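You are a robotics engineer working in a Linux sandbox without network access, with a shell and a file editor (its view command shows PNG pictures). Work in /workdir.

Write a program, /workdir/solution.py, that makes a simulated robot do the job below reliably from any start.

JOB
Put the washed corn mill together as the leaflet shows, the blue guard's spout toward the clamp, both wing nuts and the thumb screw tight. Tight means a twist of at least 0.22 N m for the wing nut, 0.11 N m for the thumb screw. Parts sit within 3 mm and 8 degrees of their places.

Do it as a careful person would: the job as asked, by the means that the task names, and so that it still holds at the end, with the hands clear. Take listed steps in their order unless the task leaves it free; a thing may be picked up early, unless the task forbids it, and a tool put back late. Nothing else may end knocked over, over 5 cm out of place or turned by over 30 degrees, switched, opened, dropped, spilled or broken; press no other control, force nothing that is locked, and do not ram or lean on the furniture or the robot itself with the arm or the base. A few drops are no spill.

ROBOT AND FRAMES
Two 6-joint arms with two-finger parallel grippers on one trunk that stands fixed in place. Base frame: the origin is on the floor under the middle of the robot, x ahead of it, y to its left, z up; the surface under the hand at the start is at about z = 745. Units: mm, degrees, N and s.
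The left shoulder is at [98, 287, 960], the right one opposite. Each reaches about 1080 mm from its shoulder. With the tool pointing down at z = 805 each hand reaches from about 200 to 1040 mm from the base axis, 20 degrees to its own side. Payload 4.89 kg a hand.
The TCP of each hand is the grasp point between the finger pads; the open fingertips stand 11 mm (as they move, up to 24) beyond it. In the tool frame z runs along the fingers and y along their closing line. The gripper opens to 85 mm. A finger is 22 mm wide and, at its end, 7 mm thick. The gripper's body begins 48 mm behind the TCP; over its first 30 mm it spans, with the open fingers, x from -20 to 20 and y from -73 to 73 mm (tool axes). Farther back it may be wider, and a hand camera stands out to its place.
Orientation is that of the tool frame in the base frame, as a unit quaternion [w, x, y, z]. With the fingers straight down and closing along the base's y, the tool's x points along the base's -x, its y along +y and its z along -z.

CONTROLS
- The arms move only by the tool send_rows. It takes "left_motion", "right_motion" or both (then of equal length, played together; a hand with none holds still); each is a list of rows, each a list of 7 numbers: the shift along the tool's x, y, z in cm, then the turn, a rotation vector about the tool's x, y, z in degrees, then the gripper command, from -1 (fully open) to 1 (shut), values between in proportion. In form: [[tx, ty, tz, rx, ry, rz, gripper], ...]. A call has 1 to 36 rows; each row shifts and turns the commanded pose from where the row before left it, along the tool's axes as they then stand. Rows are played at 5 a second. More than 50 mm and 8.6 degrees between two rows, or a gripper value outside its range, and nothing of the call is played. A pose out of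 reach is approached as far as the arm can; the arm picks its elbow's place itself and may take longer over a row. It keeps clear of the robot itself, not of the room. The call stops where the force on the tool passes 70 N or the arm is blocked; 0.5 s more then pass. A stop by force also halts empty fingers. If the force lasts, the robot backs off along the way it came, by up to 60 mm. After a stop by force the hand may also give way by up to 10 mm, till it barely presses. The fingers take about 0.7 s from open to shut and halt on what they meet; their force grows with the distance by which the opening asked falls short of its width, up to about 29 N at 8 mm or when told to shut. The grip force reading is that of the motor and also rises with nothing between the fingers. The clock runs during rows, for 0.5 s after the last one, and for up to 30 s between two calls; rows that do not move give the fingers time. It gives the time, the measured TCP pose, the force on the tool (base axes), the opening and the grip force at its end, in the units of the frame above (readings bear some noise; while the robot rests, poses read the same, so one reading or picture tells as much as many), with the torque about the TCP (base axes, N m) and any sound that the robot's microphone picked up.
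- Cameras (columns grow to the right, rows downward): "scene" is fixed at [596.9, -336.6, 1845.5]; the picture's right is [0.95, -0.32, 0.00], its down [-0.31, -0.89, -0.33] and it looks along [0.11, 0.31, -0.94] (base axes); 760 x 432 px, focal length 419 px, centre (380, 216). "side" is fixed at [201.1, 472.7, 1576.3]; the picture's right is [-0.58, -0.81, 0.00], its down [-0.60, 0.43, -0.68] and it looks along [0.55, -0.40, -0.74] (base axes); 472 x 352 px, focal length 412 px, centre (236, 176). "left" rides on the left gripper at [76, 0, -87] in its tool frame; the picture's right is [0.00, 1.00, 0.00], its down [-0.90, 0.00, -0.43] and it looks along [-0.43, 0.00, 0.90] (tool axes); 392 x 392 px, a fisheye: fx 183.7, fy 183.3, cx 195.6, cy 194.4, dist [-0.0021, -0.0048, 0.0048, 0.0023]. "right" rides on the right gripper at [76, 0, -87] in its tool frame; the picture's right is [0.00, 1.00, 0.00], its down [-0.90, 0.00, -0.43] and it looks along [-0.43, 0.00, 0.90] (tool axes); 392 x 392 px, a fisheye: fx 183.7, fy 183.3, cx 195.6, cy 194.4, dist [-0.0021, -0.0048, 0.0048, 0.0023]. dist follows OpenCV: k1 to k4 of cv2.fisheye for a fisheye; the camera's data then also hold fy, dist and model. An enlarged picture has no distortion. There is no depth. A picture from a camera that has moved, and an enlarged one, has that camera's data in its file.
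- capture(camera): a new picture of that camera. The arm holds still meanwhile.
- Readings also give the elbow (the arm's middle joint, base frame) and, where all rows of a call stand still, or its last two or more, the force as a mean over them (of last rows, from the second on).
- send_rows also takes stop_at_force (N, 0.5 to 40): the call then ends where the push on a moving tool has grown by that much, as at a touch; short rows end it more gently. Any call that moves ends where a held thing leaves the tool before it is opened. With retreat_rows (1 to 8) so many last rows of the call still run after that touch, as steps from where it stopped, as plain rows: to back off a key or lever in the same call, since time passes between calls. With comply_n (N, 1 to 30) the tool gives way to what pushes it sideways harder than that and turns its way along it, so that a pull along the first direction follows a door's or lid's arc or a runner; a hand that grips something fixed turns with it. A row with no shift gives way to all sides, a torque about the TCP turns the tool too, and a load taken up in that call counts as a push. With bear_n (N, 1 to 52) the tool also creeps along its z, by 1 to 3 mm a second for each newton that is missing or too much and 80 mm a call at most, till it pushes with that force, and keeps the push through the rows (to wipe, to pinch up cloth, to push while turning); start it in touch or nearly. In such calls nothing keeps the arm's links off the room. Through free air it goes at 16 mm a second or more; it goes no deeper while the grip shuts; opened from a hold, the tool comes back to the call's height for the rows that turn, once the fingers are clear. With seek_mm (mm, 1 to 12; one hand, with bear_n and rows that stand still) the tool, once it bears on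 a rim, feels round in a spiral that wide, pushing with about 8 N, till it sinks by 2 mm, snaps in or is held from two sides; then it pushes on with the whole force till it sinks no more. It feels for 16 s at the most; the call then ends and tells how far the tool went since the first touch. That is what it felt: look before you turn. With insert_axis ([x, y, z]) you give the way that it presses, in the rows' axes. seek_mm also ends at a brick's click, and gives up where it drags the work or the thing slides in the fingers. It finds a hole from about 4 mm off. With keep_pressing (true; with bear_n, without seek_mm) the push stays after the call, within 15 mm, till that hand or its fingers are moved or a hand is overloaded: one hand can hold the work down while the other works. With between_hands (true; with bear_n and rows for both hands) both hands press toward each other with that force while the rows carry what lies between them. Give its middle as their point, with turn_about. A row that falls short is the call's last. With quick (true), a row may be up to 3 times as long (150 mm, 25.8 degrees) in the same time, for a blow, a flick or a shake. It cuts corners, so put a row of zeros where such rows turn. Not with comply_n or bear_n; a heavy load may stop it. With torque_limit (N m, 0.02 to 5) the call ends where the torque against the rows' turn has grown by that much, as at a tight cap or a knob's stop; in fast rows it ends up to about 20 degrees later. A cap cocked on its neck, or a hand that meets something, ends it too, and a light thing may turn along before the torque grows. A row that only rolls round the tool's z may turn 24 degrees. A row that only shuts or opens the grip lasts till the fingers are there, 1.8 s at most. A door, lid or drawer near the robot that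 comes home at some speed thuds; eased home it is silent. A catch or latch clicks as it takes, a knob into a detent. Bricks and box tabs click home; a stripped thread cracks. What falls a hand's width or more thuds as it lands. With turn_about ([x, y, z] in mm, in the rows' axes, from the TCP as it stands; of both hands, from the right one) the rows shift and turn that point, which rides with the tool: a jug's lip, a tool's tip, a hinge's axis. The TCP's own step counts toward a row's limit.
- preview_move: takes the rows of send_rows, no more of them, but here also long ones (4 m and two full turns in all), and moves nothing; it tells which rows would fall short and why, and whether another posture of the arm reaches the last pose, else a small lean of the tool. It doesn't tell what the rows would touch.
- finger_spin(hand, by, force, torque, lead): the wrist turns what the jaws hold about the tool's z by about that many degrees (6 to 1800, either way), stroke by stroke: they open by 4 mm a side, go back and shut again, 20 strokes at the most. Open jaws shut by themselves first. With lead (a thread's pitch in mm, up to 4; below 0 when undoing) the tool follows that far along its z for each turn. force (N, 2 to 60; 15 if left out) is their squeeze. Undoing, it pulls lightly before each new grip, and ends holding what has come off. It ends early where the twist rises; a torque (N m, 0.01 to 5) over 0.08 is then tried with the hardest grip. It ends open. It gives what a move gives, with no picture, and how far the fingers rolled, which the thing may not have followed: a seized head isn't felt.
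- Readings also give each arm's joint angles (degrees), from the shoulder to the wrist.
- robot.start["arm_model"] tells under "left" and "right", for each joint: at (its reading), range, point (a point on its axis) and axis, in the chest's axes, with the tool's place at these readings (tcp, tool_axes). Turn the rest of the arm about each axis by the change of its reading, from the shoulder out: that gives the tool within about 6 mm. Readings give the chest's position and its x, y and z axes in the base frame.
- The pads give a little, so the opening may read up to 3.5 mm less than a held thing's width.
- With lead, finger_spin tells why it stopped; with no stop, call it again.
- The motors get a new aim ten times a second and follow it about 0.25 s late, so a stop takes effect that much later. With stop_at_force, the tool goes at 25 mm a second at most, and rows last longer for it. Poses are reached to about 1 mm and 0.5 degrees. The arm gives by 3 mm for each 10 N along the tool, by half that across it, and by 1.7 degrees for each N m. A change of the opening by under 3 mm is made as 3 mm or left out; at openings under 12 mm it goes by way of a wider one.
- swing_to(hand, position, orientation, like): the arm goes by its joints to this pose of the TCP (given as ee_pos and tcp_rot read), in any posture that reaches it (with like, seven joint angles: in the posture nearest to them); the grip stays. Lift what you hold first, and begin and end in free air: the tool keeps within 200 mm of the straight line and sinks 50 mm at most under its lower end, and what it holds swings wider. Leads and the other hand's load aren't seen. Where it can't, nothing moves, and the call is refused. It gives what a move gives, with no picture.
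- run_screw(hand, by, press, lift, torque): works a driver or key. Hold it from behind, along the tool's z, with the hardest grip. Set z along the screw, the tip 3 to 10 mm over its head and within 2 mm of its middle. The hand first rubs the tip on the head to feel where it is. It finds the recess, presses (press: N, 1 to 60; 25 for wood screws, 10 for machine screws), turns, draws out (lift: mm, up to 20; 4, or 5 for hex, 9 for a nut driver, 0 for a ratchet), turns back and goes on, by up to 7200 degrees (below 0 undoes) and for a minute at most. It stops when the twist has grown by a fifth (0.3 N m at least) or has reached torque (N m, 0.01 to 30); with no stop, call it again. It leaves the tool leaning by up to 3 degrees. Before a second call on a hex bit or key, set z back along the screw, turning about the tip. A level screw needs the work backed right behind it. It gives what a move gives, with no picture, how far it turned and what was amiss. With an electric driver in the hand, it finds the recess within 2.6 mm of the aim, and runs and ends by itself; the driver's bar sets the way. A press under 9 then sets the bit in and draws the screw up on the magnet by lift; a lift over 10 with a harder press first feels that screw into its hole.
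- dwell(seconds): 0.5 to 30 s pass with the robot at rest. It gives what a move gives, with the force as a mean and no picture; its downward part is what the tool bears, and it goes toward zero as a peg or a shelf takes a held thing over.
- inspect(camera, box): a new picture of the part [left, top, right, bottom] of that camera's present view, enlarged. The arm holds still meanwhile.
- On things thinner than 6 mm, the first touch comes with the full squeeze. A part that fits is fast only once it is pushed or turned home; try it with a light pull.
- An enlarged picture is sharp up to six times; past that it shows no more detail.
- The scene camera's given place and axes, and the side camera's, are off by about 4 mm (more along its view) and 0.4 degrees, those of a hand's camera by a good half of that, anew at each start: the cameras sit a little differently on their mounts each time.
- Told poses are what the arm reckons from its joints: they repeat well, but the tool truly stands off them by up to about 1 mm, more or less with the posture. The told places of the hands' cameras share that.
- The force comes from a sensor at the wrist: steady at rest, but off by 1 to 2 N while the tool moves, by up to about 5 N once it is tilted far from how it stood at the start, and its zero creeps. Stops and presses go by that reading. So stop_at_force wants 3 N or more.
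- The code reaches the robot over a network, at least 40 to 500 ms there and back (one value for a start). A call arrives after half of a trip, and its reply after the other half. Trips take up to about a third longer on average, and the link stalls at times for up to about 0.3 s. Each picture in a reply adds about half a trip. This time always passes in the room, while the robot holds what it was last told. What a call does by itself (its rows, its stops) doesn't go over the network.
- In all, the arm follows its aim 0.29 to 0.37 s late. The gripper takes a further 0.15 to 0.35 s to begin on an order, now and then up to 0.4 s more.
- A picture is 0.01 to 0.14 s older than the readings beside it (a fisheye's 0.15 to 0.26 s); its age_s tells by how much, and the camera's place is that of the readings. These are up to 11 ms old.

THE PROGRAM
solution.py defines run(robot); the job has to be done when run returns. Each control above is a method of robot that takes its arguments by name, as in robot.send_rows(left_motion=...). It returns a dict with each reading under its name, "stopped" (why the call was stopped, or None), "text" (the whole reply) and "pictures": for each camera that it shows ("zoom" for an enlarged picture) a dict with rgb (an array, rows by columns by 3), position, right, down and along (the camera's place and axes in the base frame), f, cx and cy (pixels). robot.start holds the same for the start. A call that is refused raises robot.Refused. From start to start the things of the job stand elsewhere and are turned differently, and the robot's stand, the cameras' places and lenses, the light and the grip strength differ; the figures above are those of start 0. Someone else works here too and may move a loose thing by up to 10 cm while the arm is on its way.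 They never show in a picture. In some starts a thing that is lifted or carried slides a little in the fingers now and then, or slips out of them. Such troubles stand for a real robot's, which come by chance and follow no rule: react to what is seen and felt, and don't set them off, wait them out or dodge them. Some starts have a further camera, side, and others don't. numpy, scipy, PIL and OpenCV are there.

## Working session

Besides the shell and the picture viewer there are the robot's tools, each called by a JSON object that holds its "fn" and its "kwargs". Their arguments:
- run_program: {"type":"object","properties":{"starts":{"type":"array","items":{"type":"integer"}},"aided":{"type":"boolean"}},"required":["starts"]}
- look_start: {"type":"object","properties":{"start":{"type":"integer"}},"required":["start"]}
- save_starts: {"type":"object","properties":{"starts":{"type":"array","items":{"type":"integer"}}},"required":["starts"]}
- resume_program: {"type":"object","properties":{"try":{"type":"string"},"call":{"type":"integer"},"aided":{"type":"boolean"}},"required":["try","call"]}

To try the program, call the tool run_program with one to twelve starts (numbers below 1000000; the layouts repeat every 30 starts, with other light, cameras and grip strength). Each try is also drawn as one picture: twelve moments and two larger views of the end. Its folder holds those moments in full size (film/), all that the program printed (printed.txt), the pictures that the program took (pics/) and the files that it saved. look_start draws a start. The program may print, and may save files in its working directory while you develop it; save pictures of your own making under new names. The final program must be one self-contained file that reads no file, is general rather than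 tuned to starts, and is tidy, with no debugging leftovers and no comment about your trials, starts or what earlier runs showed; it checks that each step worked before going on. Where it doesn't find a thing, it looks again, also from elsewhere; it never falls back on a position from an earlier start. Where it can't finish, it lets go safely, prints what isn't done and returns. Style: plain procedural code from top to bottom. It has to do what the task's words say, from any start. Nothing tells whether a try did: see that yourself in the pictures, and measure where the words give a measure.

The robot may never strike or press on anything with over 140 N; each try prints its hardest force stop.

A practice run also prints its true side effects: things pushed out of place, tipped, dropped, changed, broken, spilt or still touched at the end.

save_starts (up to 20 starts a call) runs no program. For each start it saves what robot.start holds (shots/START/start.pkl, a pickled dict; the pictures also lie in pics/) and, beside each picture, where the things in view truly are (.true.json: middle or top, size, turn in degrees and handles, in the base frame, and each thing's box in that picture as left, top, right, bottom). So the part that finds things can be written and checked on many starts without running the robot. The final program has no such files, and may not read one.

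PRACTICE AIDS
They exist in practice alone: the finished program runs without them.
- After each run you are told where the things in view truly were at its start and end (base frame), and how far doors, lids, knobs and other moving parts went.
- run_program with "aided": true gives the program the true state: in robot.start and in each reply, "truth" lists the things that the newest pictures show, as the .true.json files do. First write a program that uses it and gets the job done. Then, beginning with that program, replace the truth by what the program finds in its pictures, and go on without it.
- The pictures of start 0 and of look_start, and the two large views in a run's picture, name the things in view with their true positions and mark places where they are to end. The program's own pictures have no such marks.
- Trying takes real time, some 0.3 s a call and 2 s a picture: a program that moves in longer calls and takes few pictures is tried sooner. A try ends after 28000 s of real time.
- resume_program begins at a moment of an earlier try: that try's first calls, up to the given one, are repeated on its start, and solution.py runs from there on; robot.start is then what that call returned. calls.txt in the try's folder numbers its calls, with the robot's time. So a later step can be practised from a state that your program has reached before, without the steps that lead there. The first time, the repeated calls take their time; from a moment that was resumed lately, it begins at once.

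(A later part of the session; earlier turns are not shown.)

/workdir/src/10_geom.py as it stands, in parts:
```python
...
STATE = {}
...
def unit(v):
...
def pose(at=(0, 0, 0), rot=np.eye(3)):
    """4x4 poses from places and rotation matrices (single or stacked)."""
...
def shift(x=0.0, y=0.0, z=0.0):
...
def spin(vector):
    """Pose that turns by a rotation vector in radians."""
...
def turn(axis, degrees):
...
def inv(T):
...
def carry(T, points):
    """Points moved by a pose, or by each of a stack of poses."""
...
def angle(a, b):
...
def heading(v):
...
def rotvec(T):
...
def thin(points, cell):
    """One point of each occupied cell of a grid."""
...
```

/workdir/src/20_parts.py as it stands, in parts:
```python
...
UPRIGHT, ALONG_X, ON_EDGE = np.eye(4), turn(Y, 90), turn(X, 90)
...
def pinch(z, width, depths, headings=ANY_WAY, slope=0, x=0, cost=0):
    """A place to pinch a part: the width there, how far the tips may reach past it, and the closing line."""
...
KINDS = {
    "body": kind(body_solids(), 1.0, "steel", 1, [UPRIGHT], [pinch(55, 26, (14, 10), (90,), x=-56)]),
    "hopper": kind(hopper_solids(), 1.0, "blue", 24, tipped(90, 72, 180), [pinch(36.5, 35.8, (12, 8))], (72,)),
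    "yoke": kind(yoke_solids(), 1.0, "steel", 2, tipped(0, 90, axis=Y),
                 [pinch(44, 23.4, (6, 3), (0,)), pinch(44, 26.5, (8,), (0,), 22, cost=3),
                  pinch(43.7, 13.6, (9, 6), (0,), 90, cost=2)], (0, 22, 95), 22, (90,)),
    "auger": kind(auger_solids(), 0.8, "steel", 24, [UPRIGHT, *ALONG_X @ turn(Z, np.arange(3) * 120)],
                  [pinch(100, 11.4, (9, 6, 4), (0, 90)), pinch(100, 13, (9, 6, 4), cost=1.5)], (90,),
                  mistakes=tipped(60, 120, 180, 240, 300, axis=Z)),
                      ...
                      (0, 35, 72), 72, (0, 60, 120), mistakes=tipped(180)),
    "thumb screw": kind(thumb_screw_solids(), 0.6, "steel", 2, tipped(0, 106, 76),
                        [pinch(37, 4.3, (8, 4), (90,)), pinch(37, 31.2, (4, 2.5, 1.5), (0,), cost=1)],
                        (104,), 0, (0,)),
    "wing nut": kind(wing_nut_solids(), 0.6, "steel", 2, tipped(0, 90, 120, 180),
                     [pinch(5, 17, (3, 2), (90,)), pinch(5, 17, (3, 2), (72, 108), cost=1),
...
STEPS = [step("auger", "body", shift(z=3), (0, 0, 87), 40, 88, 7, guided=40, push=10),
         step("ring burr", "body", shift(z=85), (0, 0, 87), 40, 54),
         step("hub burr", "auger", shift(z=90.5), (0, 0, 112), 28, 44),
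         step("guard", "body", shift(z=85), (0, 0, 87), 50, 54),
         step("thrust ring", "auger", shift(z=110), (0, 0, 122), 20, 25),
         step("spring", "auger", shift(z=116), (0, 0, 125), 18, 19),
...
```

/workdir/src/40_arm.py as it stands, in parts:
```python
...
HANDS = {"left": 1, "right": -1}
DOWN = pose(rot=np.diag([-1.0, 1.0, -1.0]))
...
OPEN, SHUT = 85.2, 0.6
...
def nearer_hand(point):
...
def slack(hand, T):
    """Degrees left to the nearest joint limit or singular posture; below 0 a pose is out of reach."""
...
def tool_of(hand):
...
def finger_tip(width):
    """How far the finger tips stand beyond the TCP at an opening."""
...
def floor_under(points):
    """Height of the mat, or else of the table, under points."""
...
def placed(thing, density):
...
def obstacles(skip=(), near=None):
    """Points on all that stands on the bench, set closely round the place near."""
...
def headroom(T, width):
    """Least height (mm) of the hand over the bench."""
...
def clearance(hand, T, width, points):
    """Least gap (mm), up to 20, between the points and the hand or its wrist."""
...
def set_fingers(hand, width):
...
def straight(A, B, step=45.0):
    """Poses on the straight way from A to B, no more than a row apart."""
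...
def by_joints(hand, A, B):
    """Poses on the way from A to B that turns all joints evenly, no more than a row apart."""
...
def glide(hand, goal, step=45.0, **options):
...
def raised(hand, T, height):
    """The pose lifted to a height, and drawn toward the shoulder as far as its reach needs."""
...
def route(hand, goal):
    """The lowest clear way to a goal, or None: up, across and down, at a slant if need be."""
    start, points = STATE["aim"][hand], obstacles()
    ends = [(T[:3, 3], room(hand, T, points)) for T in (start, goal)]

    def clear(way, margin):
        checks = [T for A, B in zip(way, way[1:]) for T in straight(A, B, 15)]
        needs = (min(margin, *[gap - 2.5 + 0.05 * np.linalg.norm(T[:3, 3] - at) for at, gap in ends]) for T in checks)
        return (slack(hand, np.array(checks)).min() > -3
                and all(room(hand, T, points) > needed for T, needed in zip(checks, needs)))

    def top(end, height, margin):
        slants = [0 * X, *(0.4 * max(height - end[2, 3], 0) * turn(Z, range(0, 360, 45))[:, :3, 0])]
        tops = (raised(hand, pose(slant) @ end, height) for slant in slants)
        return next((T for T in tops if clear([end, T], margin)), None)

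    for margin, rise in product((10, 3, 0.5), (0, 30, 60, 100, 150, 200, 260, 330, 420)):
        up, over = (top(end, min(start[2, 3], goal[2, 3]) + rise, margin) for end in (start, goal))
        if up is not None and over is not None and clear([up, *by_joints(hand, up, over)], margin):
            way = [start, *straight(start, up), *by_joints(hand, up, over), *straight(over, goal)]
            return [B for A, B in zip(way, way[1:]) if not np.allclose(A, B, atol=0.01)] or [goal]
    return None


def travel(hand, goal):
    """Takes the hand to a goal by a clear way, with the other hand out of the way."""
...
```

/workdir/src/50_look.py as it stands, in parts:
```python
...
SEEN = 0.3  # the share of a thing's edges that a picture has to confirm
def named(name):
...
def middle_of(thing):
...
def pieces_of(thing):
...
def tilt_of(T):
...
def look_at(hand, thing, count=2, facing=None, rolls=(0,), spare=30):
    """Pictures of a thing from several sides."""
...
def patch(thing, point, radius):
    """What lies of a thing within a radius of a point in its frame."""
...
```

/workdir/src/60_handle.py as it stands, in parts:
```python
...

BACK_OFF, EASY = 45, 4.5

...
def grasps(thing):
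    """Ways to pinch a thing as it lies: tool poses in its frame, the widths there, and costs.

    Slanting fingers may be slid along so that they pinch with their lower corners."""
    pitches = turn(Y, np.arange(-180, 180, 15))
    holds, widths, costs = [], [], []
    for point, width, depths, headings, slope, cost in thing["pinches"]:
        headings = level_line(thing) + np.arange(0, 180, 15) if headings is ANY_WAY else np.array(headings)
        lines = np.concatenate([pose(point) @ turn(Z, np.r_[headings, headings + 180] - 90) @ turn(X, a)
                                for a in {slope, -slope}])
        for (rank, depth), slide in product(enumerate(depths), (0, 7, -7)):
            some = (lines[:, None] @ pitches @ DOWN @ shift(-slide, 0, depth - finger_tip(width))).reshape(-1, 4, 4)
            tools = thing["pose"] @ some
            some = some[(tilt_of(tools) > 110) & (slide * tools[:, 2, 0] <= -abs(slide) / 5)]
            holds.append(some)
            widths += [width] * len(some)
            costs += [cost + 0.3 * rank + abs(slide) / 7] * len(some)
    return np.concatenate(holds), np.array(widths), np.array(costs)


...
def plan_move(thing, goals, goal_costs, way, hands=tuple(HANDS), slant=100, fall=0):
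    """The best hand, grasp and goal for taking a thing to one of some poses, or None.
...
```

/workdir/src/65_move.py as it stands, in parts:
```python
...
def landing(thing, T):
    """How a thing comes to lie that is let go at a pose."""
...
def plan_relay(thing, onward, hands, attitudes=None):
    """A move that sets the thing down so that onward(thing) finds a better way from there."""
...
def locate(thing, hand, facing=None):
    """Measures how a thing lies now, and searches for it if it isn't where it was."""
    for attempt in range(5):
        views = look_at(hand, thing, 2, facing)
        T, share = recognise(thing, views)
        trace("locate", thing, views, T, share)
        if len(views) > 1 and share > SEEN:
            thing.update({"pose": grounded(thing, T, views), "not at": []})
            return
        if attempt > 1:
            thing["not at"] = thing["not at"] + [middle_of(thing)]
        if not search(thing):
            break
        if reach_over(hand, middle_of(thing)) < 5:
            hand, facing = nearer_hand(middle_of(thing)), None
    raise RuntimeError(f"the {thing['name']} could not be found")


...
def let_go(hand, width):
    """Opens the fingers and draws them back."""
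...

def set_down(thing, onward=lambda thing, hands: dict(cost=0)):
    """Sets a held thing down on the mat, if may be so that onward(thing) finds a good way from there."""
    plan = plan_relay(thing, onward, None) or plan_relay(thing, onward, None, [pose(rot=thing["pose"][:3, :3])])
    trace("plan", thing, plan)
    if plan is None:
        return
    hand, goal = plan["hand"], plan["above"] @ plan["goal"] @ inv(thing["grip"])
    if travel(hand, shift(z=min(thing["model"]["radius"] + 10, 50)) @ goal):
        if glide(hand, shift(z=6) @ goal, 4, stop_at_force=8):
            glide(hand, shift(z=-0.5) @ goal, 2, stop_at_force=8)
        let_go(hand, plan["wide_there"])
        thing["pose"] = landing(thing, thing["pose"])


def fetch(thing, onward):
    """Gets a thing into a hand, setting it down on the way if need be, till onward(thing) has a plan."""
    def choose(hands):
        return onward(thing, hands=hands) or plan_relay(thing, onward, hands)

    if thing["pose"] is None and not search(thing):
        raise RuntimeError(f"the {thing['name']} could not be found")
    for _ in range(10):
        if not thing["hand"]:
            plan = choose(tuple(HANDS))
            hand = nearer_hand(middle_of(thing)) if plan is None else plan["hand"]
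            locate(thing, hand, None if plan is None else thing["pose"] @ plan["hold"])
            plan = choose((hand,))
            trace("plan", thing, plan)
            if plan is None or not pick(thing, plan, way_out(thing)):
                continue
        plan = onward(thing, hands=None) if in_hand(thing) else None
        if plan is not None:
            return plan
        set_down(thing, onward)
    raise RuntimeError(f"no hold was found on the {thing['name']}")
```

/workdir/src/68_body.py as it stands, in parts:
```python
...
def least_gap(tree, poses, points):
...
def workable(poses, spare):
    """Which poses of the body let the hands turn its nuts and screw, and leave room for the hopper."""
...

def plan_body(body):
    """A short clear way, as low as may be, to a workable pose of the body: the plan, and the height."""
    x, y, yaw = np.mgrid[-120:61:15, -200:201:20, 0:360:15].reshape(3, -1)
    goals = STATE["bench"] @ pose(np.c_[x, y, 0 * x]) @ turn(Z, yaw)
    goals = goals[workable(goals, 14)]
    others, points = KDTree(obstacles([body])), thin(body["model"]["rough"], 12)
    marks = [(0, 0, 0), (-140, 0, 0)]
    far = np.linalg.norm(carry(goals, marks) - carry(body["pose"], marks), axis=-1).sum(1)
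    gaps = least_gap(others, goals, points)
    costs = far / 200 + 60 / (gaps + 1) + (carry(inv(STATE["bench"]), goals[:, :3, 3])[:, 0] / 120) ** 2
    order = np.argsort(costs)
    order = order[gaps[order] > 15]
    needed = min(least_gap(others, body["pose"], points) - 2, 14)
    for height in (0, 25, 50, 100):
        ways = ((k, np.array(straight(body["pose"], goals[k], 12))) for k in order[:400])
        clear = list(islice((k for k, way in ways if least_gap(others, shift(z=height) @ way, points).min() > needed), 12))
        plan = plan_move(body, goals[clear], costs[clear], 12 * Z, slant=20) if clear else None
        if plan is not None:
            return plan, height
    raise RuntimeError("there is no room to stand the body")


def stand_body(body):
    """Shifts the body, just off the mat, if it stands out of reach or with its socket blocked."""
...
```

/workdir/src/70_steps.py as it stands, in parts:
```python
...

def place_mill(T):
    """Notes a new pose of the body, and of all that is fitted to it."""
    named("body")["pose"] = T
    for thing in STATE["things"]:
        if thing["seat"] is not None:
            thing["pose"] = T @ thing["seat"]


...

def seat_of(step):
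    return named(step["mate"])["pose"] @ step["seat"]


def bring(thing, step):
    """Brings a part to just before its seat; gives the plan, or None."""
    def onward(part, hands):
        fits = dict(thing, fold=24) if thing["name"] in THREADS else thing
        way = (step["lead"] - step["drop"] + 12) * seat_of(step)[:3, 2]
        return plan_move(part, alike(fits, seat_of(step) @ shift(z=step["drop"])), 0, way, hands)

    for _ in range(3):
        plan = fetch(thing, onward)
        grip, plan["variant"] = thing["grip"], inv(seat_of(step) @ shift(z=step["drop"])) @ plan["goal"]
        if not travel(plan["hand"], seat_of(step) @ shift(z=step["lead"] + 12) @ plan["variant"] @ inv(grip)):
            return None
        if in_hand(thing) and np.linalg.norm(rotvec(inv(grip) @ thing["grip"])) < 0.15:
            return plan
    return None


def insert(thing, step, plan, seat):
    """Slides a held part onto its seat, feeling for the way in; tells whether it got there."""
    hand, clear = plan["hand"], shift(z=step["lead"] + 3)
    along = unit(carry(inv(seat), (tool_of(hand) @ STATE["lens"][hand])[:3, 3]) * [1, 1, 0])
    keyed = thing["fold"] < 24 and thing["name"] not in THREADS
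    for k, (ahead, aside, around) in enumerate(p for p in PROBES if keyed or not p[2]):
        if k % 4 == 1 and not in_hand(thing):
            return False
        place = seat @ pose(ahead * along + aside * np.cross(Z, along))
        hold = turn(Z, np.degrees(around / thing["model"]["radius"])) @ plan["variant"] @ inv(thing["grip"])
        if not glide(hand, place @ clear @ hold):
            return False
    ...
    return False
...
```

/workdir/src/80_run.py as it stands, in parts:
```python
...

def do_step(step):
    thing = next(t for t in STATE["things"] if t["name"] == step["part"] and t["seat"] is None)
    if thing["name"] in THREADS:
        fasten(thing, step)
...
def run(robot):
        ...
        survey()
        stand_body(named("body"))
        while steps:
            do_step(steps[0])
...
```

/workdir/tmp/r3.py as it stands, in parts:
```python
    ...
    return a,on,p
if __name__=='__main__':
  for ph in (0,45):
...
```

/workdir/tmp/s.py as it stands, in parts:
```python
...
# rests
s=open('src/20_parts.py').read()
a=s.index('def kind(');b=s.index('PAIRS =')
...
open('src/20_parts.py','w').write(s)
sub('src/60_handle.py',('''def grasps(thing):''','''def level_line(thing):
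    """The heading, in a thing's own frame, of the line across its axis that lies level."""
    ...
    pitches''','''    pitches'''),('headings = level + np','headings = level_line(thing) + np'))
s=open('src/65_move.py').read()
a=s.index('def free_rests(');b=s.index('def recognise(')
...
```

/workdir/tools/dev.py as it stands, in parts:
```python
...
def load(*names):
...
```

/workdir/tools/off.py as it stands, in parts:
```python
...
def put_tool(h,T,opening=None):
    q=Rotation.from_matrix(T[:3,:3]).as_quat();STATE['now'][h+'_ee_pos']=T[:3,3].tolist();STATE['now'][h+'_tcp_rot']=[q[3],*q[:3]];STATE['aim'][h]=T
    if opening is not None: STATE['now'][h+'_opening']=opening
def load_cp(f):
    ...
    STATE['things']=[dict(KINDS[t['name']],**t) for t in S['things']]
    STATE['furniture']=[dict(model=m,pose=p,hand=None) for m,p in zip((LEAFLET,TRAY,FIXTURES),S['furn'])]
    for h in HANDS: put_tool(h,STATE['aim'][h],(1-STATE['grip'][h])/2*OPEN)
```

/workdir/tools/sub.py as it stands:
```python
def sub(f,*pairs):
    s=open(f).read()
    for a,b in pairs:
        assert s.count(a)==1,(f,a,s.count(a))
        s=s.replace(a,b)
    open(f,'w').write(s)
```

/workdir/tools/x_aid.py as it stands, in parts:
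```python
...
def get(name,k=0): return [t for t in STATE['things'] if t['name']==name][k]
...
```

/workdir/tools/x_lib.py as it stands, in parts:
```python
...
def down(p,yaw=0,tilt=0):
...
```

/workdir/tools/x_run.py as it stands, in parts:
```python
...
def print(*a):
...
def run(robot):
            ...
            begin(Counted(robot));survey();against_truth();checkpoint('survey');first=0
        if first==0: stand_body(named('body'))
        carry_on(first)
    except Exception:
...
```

```bash
cd /workdir && ./py - <<'E'
from sub import sub
sub('src/20_parts.py',('''[pinch(100, 11.4, (9, 6, 4), (0, 90)), pinch(100, 13, (9, 6, 4), cost=1.5)], (90,),''',
'''[pinch(100, 11.4, (9, 6, 4), (0, 90)), pinch(100, 13.5, (9, 6, 4), (-12, 12, 78, 102), cost=0.4),
                   pinch(100, 14.5, (6, 4), (-22, 22, 68, 112), cost=1), pinch(100, 15, (9, 6), (45, 135), cost=4),
                   pinch(55, 29.6, (7, 4), cost=2)], (90,),'''),
('''pinch(37, 31.2, (4, 2.5, 1.5), (0,), cost=1)],
''','''pinch(37, 31.2, (4, 2.5, 1.5), (0,), cost=1),
                         pinch(6, 7.4, (6, 4), cost=3)],
'''))
sub('src/60_handle.py',('''    return np.concatenate(holds), np.array(widths), np.array(costs)
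''','''    holds = np.concatenate(holds)
    behind = -carry(inv(holds), thing["model"]["middle"])[:, 0]  # there the fingers hide it from the camera
    return holds, np.array(widths), costs + np.maximum(behind - 14, 0) / 5
'''))
sub('src/65_move.py',('''        if len(views) > 1 and share > SEEN:
''','''        if len(views) > 1 and share > max(0.47 - 0.05 * attempt, SEEN):
'''),
('''    plan = plan_relay(thing, onward, None) or plan_relay(thing, onward, None, [pose(rot=thing["pose"][:3, :3])])
    trace("plan", thing, plan)
    if plan is None:
        return
    hand, goal = plan["hand"], plan["above"] @ plan["goal"] @ inv(thing["grip"])
    if travel(hand, shift(z=min(thing["model"]["radius"] + 10, 50)) @ goal):
        if glide(hand, shift(z=6) @ goal, 4, stop_at_force=8):
            glide(hand, shift(z=-0.5) @ goal, 2, stop_at_force=8)
        let_go(hand, plan["wide_there"])
        thing["pose"] = landing(thing, thing["pose"])
''','''    hand = thing["hand"]
    for attitudes in (None, [pose(rot=thing["pose"][:3, :3])]):
        plan = thing["hand"] and plan_relay(thing, onward, None, attitudes)
        trace("plan", thing, plan)
        if plan:
            goal = plan["above"] @ plan["goal"] @ inv(thing["grip"])
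            if travel(hand, shift(z=min(thing["model"]["radius"] + 10, 50)) @ goal):
                lower(thing, goal[2, 3], plan["wide_there"])
    if thing["hand"]:
        points = placed(thing, "rough")
        lower(thing, STATE["aim"][hand][2, 3] - np.min(points[:, 2] - floor_under(points)), thing["width"] + 10)
'''),
('''def set_down(thing,''','''def lower(thing, level, width):
    """Lowers a held thing till it touches, or till the hand is at a level, and lets go."""
    hand = thing["hand"]
    goal = shift(z=level - STATE["aim"][hand][2, 3]) @ STATE["aim"][hand]
    if glide(hand, shift(z=6) @ goal, 4, stop_at_force=8):
        glide(hand, shift(z=-0.5) @ goal, 2, stop_at_force=8)
    let_go(hand, width)
    thing["pose"] = landing(thing, thing["pose"])


def set_down(thing,'''))
sub('src/70_steps.py',('''        if in_hand(thing) and np.linalg.norm(rotvec(inv(grip) @ thing["grip"])) < 0.15:
            return plan
''','''        if in_hand(thing) and not pivoted(thing, grip):
            return plan
'''),
('''def bring(thing, step):''','''def pivoted(thing, grip):
    """Whether a held thing has turned much in the fingers since it had this grip."""
    return angle(thing["grip"][:3, :3].T, grip[:3, :3].T)[2 * (thing["fold"] == 24):].max() > 8


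def bring(thing, step):'''),
('''    hand, clear = plan["hand"], shift(z=step["lead"] + 3)
''','''    hand, grip, clear = plan["hand"], thing["grip"], shift(z=step["lead"] + 3)
'''),
('''        if k % 4 == 1 and not in_hand(thing):
''','''        if k % 4 == 1 and (not in_hand(thing) or pivoted(thing, grip)):
'''))
E
cat > tools/mc.py <<'E'
# planning Monte Carlo with perfect perception: mc.py seed0 seed1 [near]
import sys,time,io
exec(open('/workdir/tools/off.py').read())
real_print=print;LOGS=[]
class Bot:
    Refused=ZeroDivisionError;width=0
    def send_rows(s,**k):
        r=dict(STATE['now'],stopped=None)
        for h in HANDS:
            if h+'_motion' in k:
                T=tool_of(h)
                for row in k[h+'_motion']:
                    assert np.linalg.norm(row[:3])<=5 and (np.linalg.norm(row[3:6])<=8.6 or (np.linalg.norm(row[:5])<1e-3 and abs(row[5])<=24)),row
                    T=T@pose(np.array(row[:3])*10)@spin(np.radians(row[3:6]));r['time']+=.2
                x,y,z,w=Rotation.from_matrix(T[:3,:3]).as_quat();r[h+'_tcp_rot']=[w,x,y,z];r[h+'_ee_pos']=list(T[:3,3]);r[h+'_opening']=42.6*(1-row[6]) if row[6]<1 else s.width
        r['time']+=.7;return r
def trace(tag,*a):
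    if tag=='plan':
        th,p=a;LOGS.append('plan %s'%(p and '%s pick %.0f(%.0f) place %.0f w %.0f cost %.1f'%(p['hand'],180-tilt_of(th['pose']@p['hold']),(th['pose']@p['hold'])[2,0]*10,180-tilt_of(p['goal']@p['hold']),p['width'],p['cost'])))
        if not p and th['hand'] is None and p is None and LOGS[-2:]==['plan None']*2 and not globals().get('PATIENT'): raise RuntimeError('no plan')
def picture(*a): return {}
def recognise(t,v): return t['pose'],.7
def grounded(t,T,v): return T
def centre(*a): return True
def in_hand(t): return True
def search(t): LOGS.append('SEARCH');return True
def run_down(*a): return True
def seated(thing,seat,hand):
    body=named('body');thing.update(pose=body['pose']@seat,seat=None)
    part=patch(thing,(0,0,112),28) if thing['name']=='auger' else dict(thing,pieces=[thing])
    if len(look_at(hand,part,2,tool_of(hand),spare=55))<2: LOGS.append('FEWVIEWS');return False
    thing['seat']=seat;return True
_pick,_route=pick,route
def pick(t,p,l): STATE['robot'].width=p['width'];return _pick(t,p,l)
def route(h,g):
    w=_route(h,g)
    if w is None: LOGS.append('NOROUTE')
    return w
LIES={'auger':[(.25,UPRIGHT),(.75,turn(Y,90)@turn(Z,42))],'sleeve':[(.6,UPRIGHT),(.4,turn(X,90))],'thumb screw':[(1,turn(X,104))],'yoke':[(.85,UPRIGHT),(.15,turn(Y,95))],
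 'wing nut':[(.7,UPRIGHT),(.25,turn(X,122)),(.05,turn(X,180))],'cup':[(.8,UPRIGHT),(.2,turn(X,180))],'hopper':[(1,turn(X,72))]}
def scatter(thing,rng,near=False):
    L=LIES.get(thing['name'],[(1,UPRIGHT)]);R=L[rng.choice(len(L),p=[p for p,_ in L])][1];m=thing['model'];tree=KDTree(obstacles([thing]))
    while True:
        T=turn(Z,rng.uniform(0,360))@R@pose(-m['middle']);T=shift(z=-carry(T,m['hull'])[:,2].min())@T
        p=carry(STATE['bench'],(rng.uniform(-190,200),rng.uniform(-440,450),0))
        if near: p=carry(named('body')['pose'],(rng.uniform(-140,100),rng.uniform(-110,110),0))
        if p[0]>1058: continue
        T=pose((p[0],p[1],0))@T;P=carry(T,m['rough']);f=floor_under(P[P[:,2]<9])
        if np.ptp(f)>0 : continue
        T=shift(z=f[0])@T
        d=tree.query(carry(T,m['rough']))[0].min()
        if d>(3 if near else 15) and (thing['name']!='body' or f[0]>750): thing['pose']=T;return
CPS=sorted(glob.glob('/workdir/runs/03[5-9]*/cp_survey.pkl')+glob.glob('/workdir/runs/0[4-9]*/cp_survey.pkl'))
def setup(seed,near):
    rng=np.random.default_rng(seed);load_cp(CPS[seed%len(CPS)] if seed<1000 else 'runs/037_start7/cp_survey.pkl');STATE['robot']=Bot()
    STATE['fisheye']=None
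    for t in STATE['things']:
        if t['name'] not in('body','hopper','washer'): t['pose']=None
    for t in STATE['things']:
        if t['pose'] is None: scatter(t,rng)
    return rng
def main(seeds,near,only=None):
  for seed in seeds:
    rng=setup(seed,near);t00=time.time()
    try: stand_body(named('body'))
    except RuntimeError as e: real_print(seed,'BODY',e,LOGS);LOGS.clear();continue
    for k,step in enumerate(STEPS):
        thing=next(t for t in STATE['things'] if t['name']==step['part'] and t['seat'] is None);LOGS.clear();t0=time.time()
        if near: scatter(thing,rng,True)
        loc=carry(inv(STATE['bench']),middle_of(thing)).round();tilt=tilt_of(thing['pose']);err=''
        pickle.dump((k,{a:b for a,b in STATE.items() if a not in('robot','things','furniture')},[{a:b for a,b in t.items() if a not in KINDS['body']} for t in STATE['things']]),open('/workdir/tmp/mc/%d_%d_%d.pkl'%(near,seed,k),'wb'))
        try:
            if only is None or k in only: do_step(step)
        except RuntimeError as e: err='FAIL '+str(e)
        if thing['seat'] is None:
            thing.update(hand=None,pose=seat_of(step));thing['seat']=inv(named('body')['pose'])@thing['pose']
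            for h in HANDS: put_tool(h,pose((480,560*HANDS[h],1020))@DOWN,OPEN);STATE['grip'][h]=-1.
        if err or any(l[0].isupper() for l in LOGS) or len(LOGS)>3 or time.time()-t0>40 or (only and k in only): real_print(seed,k,step['part'],loc,'%.0f'%tilt,err,'|',' ; '.join(LOGS[:9]).replace('plan ',''),'%.0fs'%(time.time()-t0),flush=True)
    real_print('seed',seed,'done %.0fs'%(time.time()-t00),flush=True)
def again(near,seed,k):
    setup(seed,near);k,S,T=pickle.load(open('/workdir/tmp/mc/%d_%d_%d.pkl'%(near,seed,k),'rb'));STATE.update(S);STATE['things']=[dict(KINDS[t['name']],**t) for t in T]
    return next(t for t in STATE['things'] if t['name']==STEPS[k]['part'] and t['seat'] is None),STEPS[k]
if __name__=='__main__' and len(sys.argv)>3: main(range(int(sys.argv[1]),int(sys.argv[2])),int(sys.argv[3]),[int(a) for a in sys.argv[4:]] or None)
E
mkdir -p tmp/mc; (timeout 500 ./py tools/mc.py 0 8 0 0 > tmp/mc0.txt 2>&1 &) ; timeout 500 ./py tools/mc.py 8 16 0 0 > tmp/mc1.txt 2>&1; sleep 5; cat tmp/mc0.txt tmp/mc1.txt | grep -v "^seed" | cut -c1-300
```

```text
0 0 auger [-73. -64.  15.] 90 FAIL the auger would not go on | right pick 58(-5) place 45 w 11 cost 7.6 ; NOROUTE ; right pick 58(-5) place 45 w 11 cost 12.2 ; NOROUTE ; right pick 58(-5) place 58 w 11 cost 13.3 ; NOROUTE ; right pick 52(-6) place 45 w 14 cost 7.7 ; NOROUTE ; right pick 52(-6) place
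1 0 auger [  11. -337.   15.] 90  | right pick 25(2) place 75 w 14 cost 7.2 2s
2 0 auger [  9. 353.  15.] 90  | left pick 64(7) place 30 w 14 cost 7.4 3s
3 BODY there is no room to stand the body []
4 0 auger [ 22. 363.  67.] 0  | left pick 0(0) place 0 w 11 cost 1.3 2s
5 0 auger [-84. 343.  67.] 0  | left pick 0(0) place 0 w 11 cost 1.3 2s
6 0 auger [  73. -146.   15.] 90  | right pick 36(5) place 60 w 14 cost 7.9 4s
7 0 auger [-128.  105.   15.] 90  | left pick 64(7) place 30 w 14 cost 6.7 2s
8 0 auger [ -19. -108.   15.] 90  | right pick 25(2) place 75 w 14 cost 8.0 8s
9 0 auger [-188.  299.    6.] 90  | left pick 51(6) place 45 w 14 cost 7.3 4s
10 0 auger [  57. -338.   15.] 90  | right pick 36(5) place 60 w 14 cost 7.8 3s
11 0 auger [117. 157.  15.] 90  | left pick 30(2) place 75 w 14 cost 7.8 3s
12 0 auger [119. 149.  15.] 90  | left pick 55(6) place 45 w 14 cost 7.8 3s
13 0 auger [-103.   50.   15.] 90 FAIL no plan | None ; None 23s
14 0 auger [   8. -236.   15.] 90  | right pick 36(5) place 60 w 14 cost 8.2 5s
15 0 auger [-89. 159.  67.] 0  | right pick 0(0) place 0 w 11 cost 1.0 2s
```

```bash
cd /workdir && (timeout 570 ./py tools/mc.py 0 8 0 > tmp/mc0.txt 2>&1 &) ; timeout 570 ./py tools/mc.py 8 16 0 > tmp/mc1.txt 2>&1; sleep 3; cat tmp/mc0.txt tmp/mc1.txt | cut -c1-260
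```

```text
0 0 auger [-73. -64.  15.] 90 FAIL the auger would not go on | right pick 58(-5) place 45 w 11 cost 7.6 ; NOROUTE ; right pick 58(-5) place 45 w 11 cost 12.2 ; NOROUTE ; right pick 58(-5) place 58 w 11 cost 13.3 ; NOROUTE ; right pick 52(-6) place 45 w 14 cost
seed 0 done 78s
1 6 cup [ -44. -158.    6.] 180  | right pick 45(-7) place 47 w 25 cost 28.8 ; right pick 45(-7) place 45 w 25 cost 24.6 ; None ; right pick 15(3) place 75 w 25 cost 6.4 137s
1 12 wing nut [168. 296.  -2.] 122 FAIL no plan | None ; None 1s
1 13 wing nut [ 134. -384.    7.] 122  | right pick 2(0) place 2 w 40 cost 72.4 ; right pick 2(0) place 2 w 40 cost 70.5 ; None ; right pick 32(-5) place 58 w 40 cost 11.7 ; right pick 32(-5) place 58 w 40 cost 6.4 ; None ; right pick 0(0) place 0 w 17 cost 0.
1 15 hopper [ -85. -240.   43.] 90  | right pick 0(-0) place 23 w 36 cost 3.8 ; NOROUTE 7s
seed 1 done 179s
2 13 wing nut [193. -43.  -2.] 122 FAIL no plan | None ; None 1s
2 14 thumb screw [ 186. -238.   -1.] 104  | right pick 15(0) place 15 w 7 cost 31.6 ; right pick 15(0) place 15 w 7 cost 27.5 ; None ; right pick 29(-5) place 75 w 31 cost 8.2 10s
seed 2 done 53s
3 BODY there is no room to stand the body ['plan right pick 1(-0) place 20 w 36 cost 3.5']
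4 9 yoke [-43. 274.  14.] 95  | left pick 5(0) place 68 w 14 cost 10.8 ; left pick 5(0) place 68 w 14 cost 8.3 ; None ; left pick 0(0) place 0 w 23 cost 1.2 5s
4 12 wing nut [83. 29.  7.] 122  | left pick 13(2) place 13 w 40 cost 72.2 ; left pick 13(2) place 13 w 40 cost 68.9 ; None ; left pick 47(-7) place 75 w 40 cost 10.9 6s
4 13 wing nut [-59. 124.   7.] 122  | left pick 32(-5) place 58 w 40 cost 11.8 ; left pick 32(-5) place 58 w 40 cost 6.7 ; None ; left pick 0(0) place 0 w 17 cost 0.8 2s
seed 4 done 42s
5 4 thrust ring [-81. -42.   3.] 0 FAIL no plan | None ; None 31s
5 13 wing nut [  60. -345.    7.] 122  | right pick 2(0) place 2 w 40 cost 71.5 ; right pick 2(0) place 2 w 40 cost 70.0 ; None ; right pick 47(7) place 75 w 40 cost 10.4 8s
seed 5 done 73s
6 3 guard [-21. 118.  11.] 0  | right pick 30(5) place 30 w 61 cost 4.6 ; NOROUTE ; right pick 30(5) place 7 w 61 cost 2.7 ; NOROUTE ; right pick 30(5) place 30 w 61 cost 2.9 ; right pick 0(0) place 0 w 61 cost 1.8 7s
seed 6 done 43s
8 14 thumb screw [  50. -212.    8.] 104  | right pick 1(0) place 1 w 7 cost 31.0 ; right pick 1(0) place 1 w 7 cost 26.6 ; None ; right pick 29(-5) place 75 w 31 cost 8.5 19s
seed 8 done 67s
9 9 yoke [ 45. 252.  14.] 95  | left pick 5(0) place 68 w 14 cost 11.5 ; left pick 5(0) place 68 w 14 cost 9.1 ; None ; left pick 0(0) place 0 w 23 cost 1.3 4s
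seed 9 done 39s
10 1 ring burr [-82. -33.   4.] 0 FAIL no plan | left pick 60(9) place 60 w 47 cost 9.2 ; NOROUTE ; left pick 60(9) place 25 w 47 cost 3.9 ; NOROUTE ; left pick 60(9) place 60 w 47 cost 4.7 ; NOROUTE ; None ; None 17s
10 9 yoke [-41. 138.  14.] 95  | left pick 5(0) place 68 w 14 cost 12.2 ; left pick 5(0) place 68 w 14 cost 9.9 ; None ; left pick 0(0) place 0 w 23 cost 1.5 5s
10 12 wing nut [-173.  117.   -2.] 122 FAIL no plan | None ; None 2s
seed 10 done 55s
11 6 cup [-183. -179.   -3.] 180  | left pick 45(-7) place 45 w 25 cost 24.5 ; left pick 45(-7) place 45 w 25 cost 21.3 ; None ; left pick 30(-5) place 60 w 25 cost 5.2 56s
11 12 wing nut [  -8. -327.    7.] 122  | right pick 28(5) place 28 w 40 cost 75.9 ; right pick 28(5) place 28 w 40 cost 72.0 ; None ; right pick 32(-5) place 58 w 40 cost 12.9 ; right pick 32(-5) place 58 w 40 cost 7.5 ; None ; right pick 0(-0) place 0 w 17 c
11 13 wing nut [-166.   93.   -2.] 122  | right pick 28(5) place 28 w 40 cost 75.3 ; right pick 28(5) place 28 w 40 cost 71.7 ; None ; right pick 32(-5) place 58 w 40 cost 14.0 ; right pick 32(-5) place 58 w 40 cost 9.0 ; None ; right pick 0(-0) place 0 w 17 c
seed 11 done 105s
12 1 ring burr [178. -16.  -5.] 0 FAIL no plan | None ; None 1s
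12 12 wing nut [-15. 171.   7.] 122  | left pick 32(-5) place 58 w 40 cost 12.6 ; left pick 32(-5) place 58 w 40 cost 7.6 ; None ; left pick 0(0) place 0 w 17 cost 1.1 2s
seed 12 done 34s
13 0 auger [-103.   50.   15.] 90 FAIL no plan | None ; None 23s
13 9 yoke [ 20. 216.  14.] 95  | left pick 16(3) place 16 w 14 cost 69.2 ; left pick 16(3) place 16 w 14 cost 66.9 ; None ; left pick 5(0) place 68 w 14 cost 11.9 ; left pick 5(0) place 68 w 14 cost 8.8 ; None ; left pick 0(-0) place 0 w 23 cost 1.4 39s
13 14 thumb screw [-65. 153.   8.] 104 FAIL no plan | None ; None 10s
seed 13 done 106s
14 1 ring burr [-8. 77.  4.] 0  | left pick 45(7) place 45 w 47 cost 6.7 ; NOROUTE ; left pick 45(7) place 10 w 47 cost 2.9 ; None ; left pick 0(-0) place 0 w 47 cost 1.1 7s
14 14 thumb screw [123. 158.   8.] 104  | left pick 1(-0) place 1 w 7 cost 31.0 ; left pick 1(-0) place 1 w 7 cost 27.0 ; None ; left pick 29(5) place 75 w 31 cost 8.9 5s
seed 14 done 44s
15 1 ring burr [-108.  -76.    4.] 0  | right pick 45(7) place 45 w 47 cost 7.6 ; NOROUTE ; right pick 45(7) place 10 w 47 cost 3.1 ; NOROUTE ; right pick 45(7) place 45 w 47 cost 3.6 ; NOROUTE ; right pick 45(-7) place 45 w 47 cost 9.2 ; NOROUTE ; right pick 
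15 14 thumb screw [ -88. -167.    8.] 104  | right pick 16(3) place 16 w 7 cost 31.6 ; right pick 16(3) place 16 w 7 cost 26.8 ; None ; right pick 29(-5) place 75 w 31 cost 7.9 19s
seed 15 done 69s
```

```bash
cd /workdir && ./py - <<'E'
from sub import sub
sub('src/40_arm.py',('''"""The lowest clear way to a goal, or None: up, across and down, at a slant if need be."""''','''"""The lowest clear way to a goal, or None: up, across and down, with a step aside at the ends if need be."""'''),
('''    def top(end, height, margin):
        slants = [0 * X, *(0.4 * max(height - end[2, 3], 0) * turn(Z, range(0, 360, 45))[:, :3, 0])]
        tops = (raised(hand, pose(slant) @ end, height) for slant in slants)
        return next((T for T in tops if clear([end, T], margin)), None)
''','''    def climb(end, height, margin):
        steps = [0 * X, *[size * side for size in (30, 70) for side in turn(Z, range(0, 360, 45))[:, :3, 0]]]
        ways = ([end, T, raised(hand, T, height)] for T in pose(steps) @ end)
        return next((way for way in ways if clear(way, margin)), None)
'''),
('''        up, over = (top(end, min(start[2, 3], goal[2, 3]) + rise, margin) for end in (start, goal))
        if up is not None and over is not None and clear([up, *by_joints(hand, up, over)], margin):
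            way = [start, *straight(start, up), *by_joints(hand, up, over), *straight(over, goal)]
            return [B for A, B in zip(way, way[1:]) if not np.allclose(A, B, atol=0.01)] or [goal]
''','''        up, down = (climb(end, min(start[2, 3], goal[2, 3]) + rise, margin) for end in (start, goal))
        across = up and down and [up[-1], *by_joints(hand, up[-1], down[-1])]
        if across and clear(across, margin):
            way = up + across + down[::-1]
            return [T for A, B in zip(way, way[1:]) if not np.allclose(A, B, atol=0.01) for T in straight(A, B)] or [goal]
'''))
E
cat > tmp/d1.py <<'E'
import sys;sys.argv=sys.argv[:1]
exec(open('tools/mc.py').read())
exec('def onward_for'+open('tmp/r1.py').read().split('def onward_for')[1].split('def rest_on')[0])
for seed,k in ((0,0),(6,3),(10,1),(14,1),(15,1),(1,15)):
    th,st=again(0,seed,k);LOGS.clear();t0=time.time()
    try: do_step(st)
    except RuntimeError as e: LOGS.append('FAIL')
    print(seed,k,LOGS[:6],round(time.time()-t0))
for seed,k in ((1,12),(2,13),(5,4),(10,12),(12,1),(13,0),(13,14)):
    th,st=again(0,seed,k);out=[]
    P=placed(th,'rough')
    for nm,o in list(zip(('leaflet','tray','fix'),STATE['furniture']))+[(t['name'],t) for t in STATE['things'] if t is not th]:
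        d=cdist(P,placed(o,'rough')).min()
        if d<45: out.append('%s %.0f'%(nm,d))
    print(seed,k,th['name'],middle_of(th),carry(inv(STATE['bench']),middle_of(th)),'yaw %.0f'%heading(th['pose'][:3,0]),out)
E
timeout 570 ./py tmp/d1.py | cut -c1-400
```

```text
0 0 ['plan right pick 58(-5) place 45 w 11 cost 7.6'] 4
6 3 ['plan right pick 30(5) place 30 w 61 cost 4.6', 'NOROUTE', 'plan right pick 30(5) place 7 w 61 cost 2.7', 'plan None', 'plan right pick 0(-0) place 0 w 61 cost 1.4'] 7
10 1 ['plan left pick 60(9) place 60 w 47 cost 9.2'] 5
14 1 ['plan left pick 45(7) place 45 w 47 cost 6.7'] 4
15 1 ['plan right pick 45(7) place 45 w 47 cost 7.6'] 5
1 15 ['plan right pick 0(-0) place 23 w 36 cost 3.8'] 8
1 12 wing nut [982.49 305.48 752.11] [168.44 295.87  -1.94] yaw -118 ['leaflet 39']
2 13 wing nut [1009.08 -132.48  751.84] [192.93 -43.18  -1.94] yaw 21 ['leaflet 15']
5 4 thrust ring [ 734.2  -131.65  756.82] [-81.31 -42.06   2.95] yaw -49 ['body 29']
10 12 wing nut [642.34  76.74 751.73] [-172.72  117.07   -1.94] yaw -75 ['body 18']
12 1 ring burr [ 993.93 -105.68  749.23] [177.82 -16.36  -4.55] yaw -19 ['leaflet 22']
13 0 auger [762.41 -40.42 769.47] [-102.99   49.7    14.74] yaw 132 ['body 14', 'thumb screw 35']
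13 14 thumb screw [800.59  62.94 762.45] [-64.95 153.12   7.72] yaw 58 ['body 30']
```

```bash
cd /workdir && ./py - <<'E'
from sub import sub
sub('src/65_move.py',('''def fetch(thing, onward):''','''def plan_nudge(thing):
    """A hand, and the poses at which its shut fingers begin and end a push toward free space; or None."""
    others, own, middle = obstacles([thing], middle_of(thing)), placed(thing, "hull"), middle_of(thing)
    tree, rough = KDTree(others[:, :2]), placed(thing, "rough")
    leans = [UPRIGHT, *[turn(axis, a) for a in (30, -30, 55, -55) for axis in (Y, X)]]

    def freedom(way):
        there = rough + NUDGE * way
        floor = floor_under(there[:, None] + 20 * np.array([X, Y, -X, -Y]))
        blocked = floor_under(there).max() > floor_under(rough).max()
        return min(tree.query(there[:, :2])[0].min(), 70) - 25 * (np.ptp(floor) > 0) - 100 * blocked

    for way in sorted(turn(Z, range(0, 360, 30))[:, :3, 0], key=freedom, reverse=True)[:6]:
        behind = middle - (np.max((middle - own) @ way) + 15) * way
        for lean, roll, hand in product(leans, (90, -90, 0, 180), HANDS):
            A = pose(behind) @ turn(Z, heading(way) + roll) @ lean @ DOWN @ shift(z=-finger_tip(0))
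            stroke = np.array([pose(s * way) @ A for s in np.linspace(0, NUDGE + 8, 6)])
            stroke = shift(z=1.5 - min(headroom(T, 0) for T in stroke)) @ stroke
            ends = stroke[[0, -1]] @ shift(z=-BACK_OFF)
            if (slack(hand, np.r_[stroke, ends]).min() > 0 and clearance(hand, stroke[2], 0, own) < -1
                    and all(clearance(hand, T, 0, own) > 1 for T in (stroke[0], ends[0]))
                    and all(clearance(hand, T, 0, others) > 2 for T in np.r_[stroke, ends])):
                return hand, stroke[0], stroke[-1]
    return None


def nudge(thing):
    """Pushes a thing that can't be pinched where it lies a little way off."""
    plan = plan_nudge(thing)
    trace("nudge", thing["name"], plan and plan[2][:3, 3] - plan[1][:3, 3])
    if plan is not None:
        hand, begin, end = plan
        set_fingers(hand, 0)
        if travel(hand, begin @ shift(z=-BACK_OFF)):
            if glide(hand, begin, 5, stop_at_force=8):
                glide(hand, end, 4, stop_at_force=10)
                moved = (STATE["aim"][hand] - begin)[:3, 3]
                thing["pose"] = pose(moved - 8 * unit(moved)) @ thing["pose"]
            let_go(hand, 0)


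def fetch(thing, onward):'''),
('''            plan = choose(tuple(HANDS))
            hand = nearer_hand(middle_of(thing)) if plan is None else plan["hand"]
            locate(thing, hand, None if plan is None else thing["pose"] @ plan["hold"])
            plan = choose((hand,))
            trace("plan", thing, plan)
''','''            first = choose(tuple(HANDS))
            hand = nearer_hand(middle_of(thing)) if first is None else first["hand"]
            locate(thing, hand, None if first is None else thing["pose"] @ first["hold"])
            plan = choose((hand,) if first else tuple(HANDS))
            trace("plan", thing, plan)
            if first is None and plan is None:
                nudge(thing)
'''))
sub('src/60_handle.py',('BACK_OFF, EASY = 45, 4.5','BACK_OFF, NUDGE, EASY = 45, 45, 4.5'))
sub('tools/mc.py',("        if not p and th['hand'] is None and p is None and LOGS[-2:]==['plan None']*2 and not globals().get('PATIENT'): raise RuntimeError('no plan')",
"    if tag=='nudge':\n        LOGS.append('NUDGE %s'%(a[1] if a[1] is None else a[1].round()))\n        if a[1] is None: raise RuntimeError('no plan')"))
E
cat > tmp/d1.py <<'E'
import sys;sys.argv=sys.argv[:1]
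exec(open('tools/mc.py').read())
for seed,k in ((1,12),(2,13),(5,4),(10,12),(12,1),(13,0),(13,14)):
    th,st=again(0,seed,k);LOGS.clear();t0=time.time()
    try: do_step(st)
    except RuntimeError as e: LOGS.append('FAIL')
    print(seed,k,LOGS,round(time.time()-t0),flush=True)
setup(0,0);load_cp('runs/037_start7/cp_14.pkl');STATE['robot']=Bot();LOGS.clear();do_step(STEPS[14]);print(LOGS)
E
(timeout 570 ./py tools/mc.py 20 24 1 > tmp/mc0.txt 2>&1 &) ; timeout 570 ./py tmp/d1.py | cut -c1-400; sleep 200; cut -c1-260 tmp/mc0.txt
```

```text
1 12 ['plan None', 'NUDGE [26. 46.  0.]', 'plan left pick 32(-5) place 58 w 40 cost 11.6', 'plan left pick 32(-5) place 58 w 40 cost 6.7', 'plan None', 'plan left pick 0(0) place 0 w 17 cost 0.9'] 3
2 13 ['plan None', 'NUDGE [-26.  46.   0.]', 'plan None', 'NUDGE [ 46. -27.   0.]', 'plan None', 'NUDGE None', 'FAIL'] 2
5 4 ['plan None', 'NUDGE [ 26. -46.   0.]', 'plan right pick 15(3) place 15 w 27 cost 4.2'] 24
10 12 ['plan None', 'NUDGE [-53.   0.   0.]', 'plan left pick 32(-5) place 58 w 40 cost 11.4', 'plan left pick 32(-5) place 58 w 40 cost 6.5', 'plan None', 'plan left pick 0(0) place 0 w 17 cost 0.8'] 4
12 1 ['plan None', 'NUDGE None', 'FAIL'] 1
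13 0 ['plan None', 'NUDGE [ 46. -27.   0.]', 'plan right pick 15(-0) place 15 w 30 cost 27.9', 'plan right pick 15(-0) place 0 w 30 cost 21.9', 'plan None', 'plan right pick 33(5) place 60 w 14 cost 6.5'] 65
13 14 ['plan None', 'NUDGE [ 46. -27.   0.]', 'plan left pick 29(-0) place 29 w 7 cost 35.7', 'plan left pick 29(-0) place 29 w 7 cost 30.3', 'plan None', 'plan left pick 44(7) place 60 w 31 cost 8.7'] 39
['plan right pick 19(2) place 22 w 7 cost 33.7', 'plan right pick 19(2) place 22 w 7 cost 28.3', 'plan None', 'plan right pick 29(5) place 75 w 31 cost 8.7']
20 0 auger [-106.  129.   15.] 90  | left pick 21(3) place 21 w 30 cost 27.8 ; left pick 21(3) place 15 w 30 cost 22.1 ; None ; left pick 60(9) place 30 w 14 cost 6.1 41s
20 2 hub burr [41. 48.  9.] 0 FAIL no plan | None ; NUDGE None 33s
20 3 guard [ 30. 103.  11.] 0  | left pick 30(5) place 30 w 61 cost 6.1 ; left pick 30(5) place 30 w 61 cost 5.3 ; None ; left pick 0(0) place 0 w 61 cost 1.1 9s
20 4 thrust ring [ 6. 60.  3.] 0 FAIL no plan | None ; NUDGE None 20s
20 6 cup [-63.  39.   6.] 0 FAIL no plan | None ; NUDGE None 43s
20 7 sleeve [12. 41.  9.] 90 FAIL no plan | None ; NUDGE None 10s
20 10 washer [-171.   50.   -7.] 0  | None ; NUDGE [-53.   0.   0.] ; left pick 0(0) place 0 w 22 cost 1.4 9s
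20 11 washer [-85.  22.   2.] 0 FAIL no plan | None ; NUDGE None 10s
20 15 hopper [56. 66. 27.] 72 FAIL no plan | None ; NUDGE None 9s
seed 20 done 207s
21 0 auger [-173.  -16.    6.] 90  | left pick 0(-0) place 0 w 30 cost 24.8 ; left pick 0(-0) place 0 w 30 cost 22.6 ; None ; left pick 66(7) place 30 w 14 cost 6.8 13s
21 1 ring burr [ -9. -65.   4.] 0  | left pick 15(3) place 15 w 47 cost 4.1 ; NOROUTE ; left pick 15(3) place 15 w 47 cost 2.2 ; NOROUTE ; left pick 15(3) place 15 w 47 cost 2.2 ; NOROUTE ; right pick 15(-3) place 15 w 47 cost 4.8 10s
21 2 hub burr [-28. 160.   9.] 0  | left pick 45(7) place 45 w 26 cost 10.0 40s
21 4 thrust ring [-58. -26.   3.] 0 FAIL no plan | None ; NUDGE None 28s
21 9 yoke [43. 20. 14.] 95 FAIL no plan | None ; NUDGE [-46. -27.   0.] ; None ; NUDGE None 7s
21 10 washer [-76.  48.   2.] 0 FAIL no plan | None ; NUDGE None 9s
```

```bash
cd /workdir && ./py - <<'E'
from sub import sub
s=open('src/68_body.py').read()
a=s.index('def plan_body(')
s=s[:a]+'''def whole_mill():
    """The body with all that is fitted to it, as one thing."""
    body, fitted = named("body"), [thing for thing in STATE["things"] if thing["seat"] is not None]
    clouds = {key: np.concatenate([body["model"][key], *[carry(t["seat"], t["model"][key]) for t in fitted]])
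              for key in ("hull", "rough")}
    return dict(body, pieces=[body, *fitted], model=dict(body["model"], **clouds))


def place_mill(T):
    """Notes a new pose of the body, and of all that is fitted to it."""
    named("body")["pose"] = T
    for thing in STATE["things"]:
        if thing["seat"] is not None:
            thing["pose"] = T @ thing["seat"]


def locate_mill():
    body = named("body")
    locate(body, nearer_hand(middle_of(body)))
    place_mill(body["pose"])


def plan_mill(mill):
    """A short clear way, as low as may be, to a workable pose away from the parts: the plan, and the height."""
    x, y, yaw = np.mgrid[-120:61:15, -200:201:20, 0:360:15].reshape(3, -1)
    goals = STATE["bench"] @ pose(np.c_[x, y, 0 * x]) @ turn(Z, yaw)
    goals = goals[workable(goals, 14)]
    others, points = KDTree(obstacles(pieces_of(mill))), thin(mill["model"]["rough"], 12)
    parts = KDTree(obstacles(pieces_of(mill) + STATE["furniture"]) * [1, 1, 0])
    beside = least_gap(parts, shift(z=-STATE["bench"][2, 3]) @ goals, thin(points * [1, 1, 0], 12))
    marks = [(0, 0, 0), (-140, 0, 0)]
    far = np.linalg.norm(carry(goals, marks) - carry(mill["pose"], marks), axis=-1).sum(1)
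    gaps = least_gap(others, goals, points)
    costs = far / 200 + 30 / (gaps + 1) + 90 / (beside + 5) + (carry(inv(STATE["bench"]), goals[:, :3, 3])[:, 0] / 120) ** 2
    order = np.argsort(costs)
    order = order[gaps[order] > 12]
    needed = min(least_gap(others, mill["pose"], points) - 2, 12)
    for height in (0, 25, 50, 100):
        ways = ((k, np.array(straight(mill["pose"], goals[k], 12))) for k in order[:400])
        clear = list(islice((k for k, way in ways if least_gap(others, shift(z=height) @ way, points).min() > needed), 12))
        plan = plan_move(mill, goals[clear], costs[clear], 12 * Z, slant=20) if clear else None
        if plan is not None:
            return plan, height
    return None, 0


def shift_mill():
    """Moves the mill, just off the mat, to a better place; tells whether there is one."""
    body = named("body")
    plan, height = plan_mill(whole_mill())
    trace("plan", body, plan)
    if plan is not None:
        hand = plan["hand"]
        if pick(body, plan, (height + 10) * Z):
            goal = plan["goal"] @ inv(body["grip"])
            if glide(hand, shift(z=height + 10) @ goal, 20) and body["hand"]:
                glide(hand, goal, 8)
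            let_go(hand, plan["wide_there"])
        place_mill(body["pose"])
        locate_mill()
    return plan is not None


def stand_mill():
    """Shifts the mill if it stands out of reach or with its socket blocked."""
    for _ in range(5):
        if workable(named("body")["pose"][None], 6)[0] or not shift_mill():
            return


def make_room(thing):
    """Frees a thing that can't be pinched where it lies: the mill is drawn away, or the thing is pushed."""
    own = placed(thing, "rough")
    beside = cdist(own[:, :2], placed(whole_mill(), "rough")[:, :2]).min() < 40
    if not (beside and own[:, 2].min() < STATE["bench"][2, 3] + 8 and shift_mill()):
        nudge(thing)
'''
open('src/68_body.py','w').write(s)
s=open('src/70_steps.py').read()
a=s.index('def place_mill(');b=s.index('def seat_of(')
open('src/70_steps.py','w').write(s[:a]+s[b:])
sub('src/65_move.py',('''                nudge(thing)
''','''                make_room(thing)
'''))
sub('src/80_run.py',('''        stand_body(named("body"))
''',''),('''def do_step(step):
''','''def do_step(step):
    stand_mill()
'''))
sub('tools/x_run.py',("        if first==0: stand_body(named('body'))\n",""))
sub('tools/mc.py',("try: stand_body(named('body'))","try: stand_mill()"),("        if not p and" if 0 else "LOGS.append('plan %s'%(p and","LOGS.append(('MILL' if th['name']=='body' else 'plan')+' %s'%(p and"))
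E
cat > tmp/d1.py <<'E'
import sys;A=sys.argv[1:];sys.argv=sys.argv[:1]
exec(open('tools/mc.py').read())
for a in A:
    near,seed,k=map(int,a.split('_'))
    th,st=again(near,seed,k);LOGS.clear();t0=time.time()
    try: do_step(st)
    except RuntimeError as e: LOGS.append('FAIL')
    print(seed,k,' ; '.join(LOGS).replace('plan ',''),round(time.time()-t0),flush=True)
E
(timeout 570 ./py tmp/d1.py 1_21_4 1_21_9 1_21_10 1_21_1 1_20_15 0_6_3 > tmp/mc0.txt 2>&1 &) ; timeout 570 ./py tmp/d1.py 1_20_2 1_20_4 1_20_6 1_20_7 1_20_11 | cut -c1-400; sleep 20; cut -c1-400 tmp/mc0.txt
```

```text
20 2 None ; MILL left pick 0(-0) place 0 w 26 cost 8.4 ; None ; MILL left pick 0(0) place 0 w 26 cost 8.7 ; None ; MILL right pick 0(-0) place 0 w 26 cost 9.2 ; left pick 0(0) place 0 w 26 cost 1.2 149
20 4 None ; MILL left pick 0(-0) place 0 w 26 cost 9.4 ; right pick 0(0) place 0 w 27 cost 1.6 29
20 6 None ; MILL left pick 0(-0) place 0 w 26 cost 9.0 ; left pick 15(3) place 15 w 25 cost 3.0 48
20 7 None ; MILL left pick 0(-0) place 0 w 26 cost 10.1 ; right pick 21(2) place 75 w 18 cost 7.8 15
20 11 None ; MILL left pick 15(-3) place 15 w 26 cost 9.6 ; right pick 0(0) place 0 w 22 cost 1.8 15

21 15 hopper [-18. -52.  27.] 72 FAIL no plan | None ; NUDGE [26. 46.  0.] ; None ; NUDGE None 55s
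seed 21 done 261s
```

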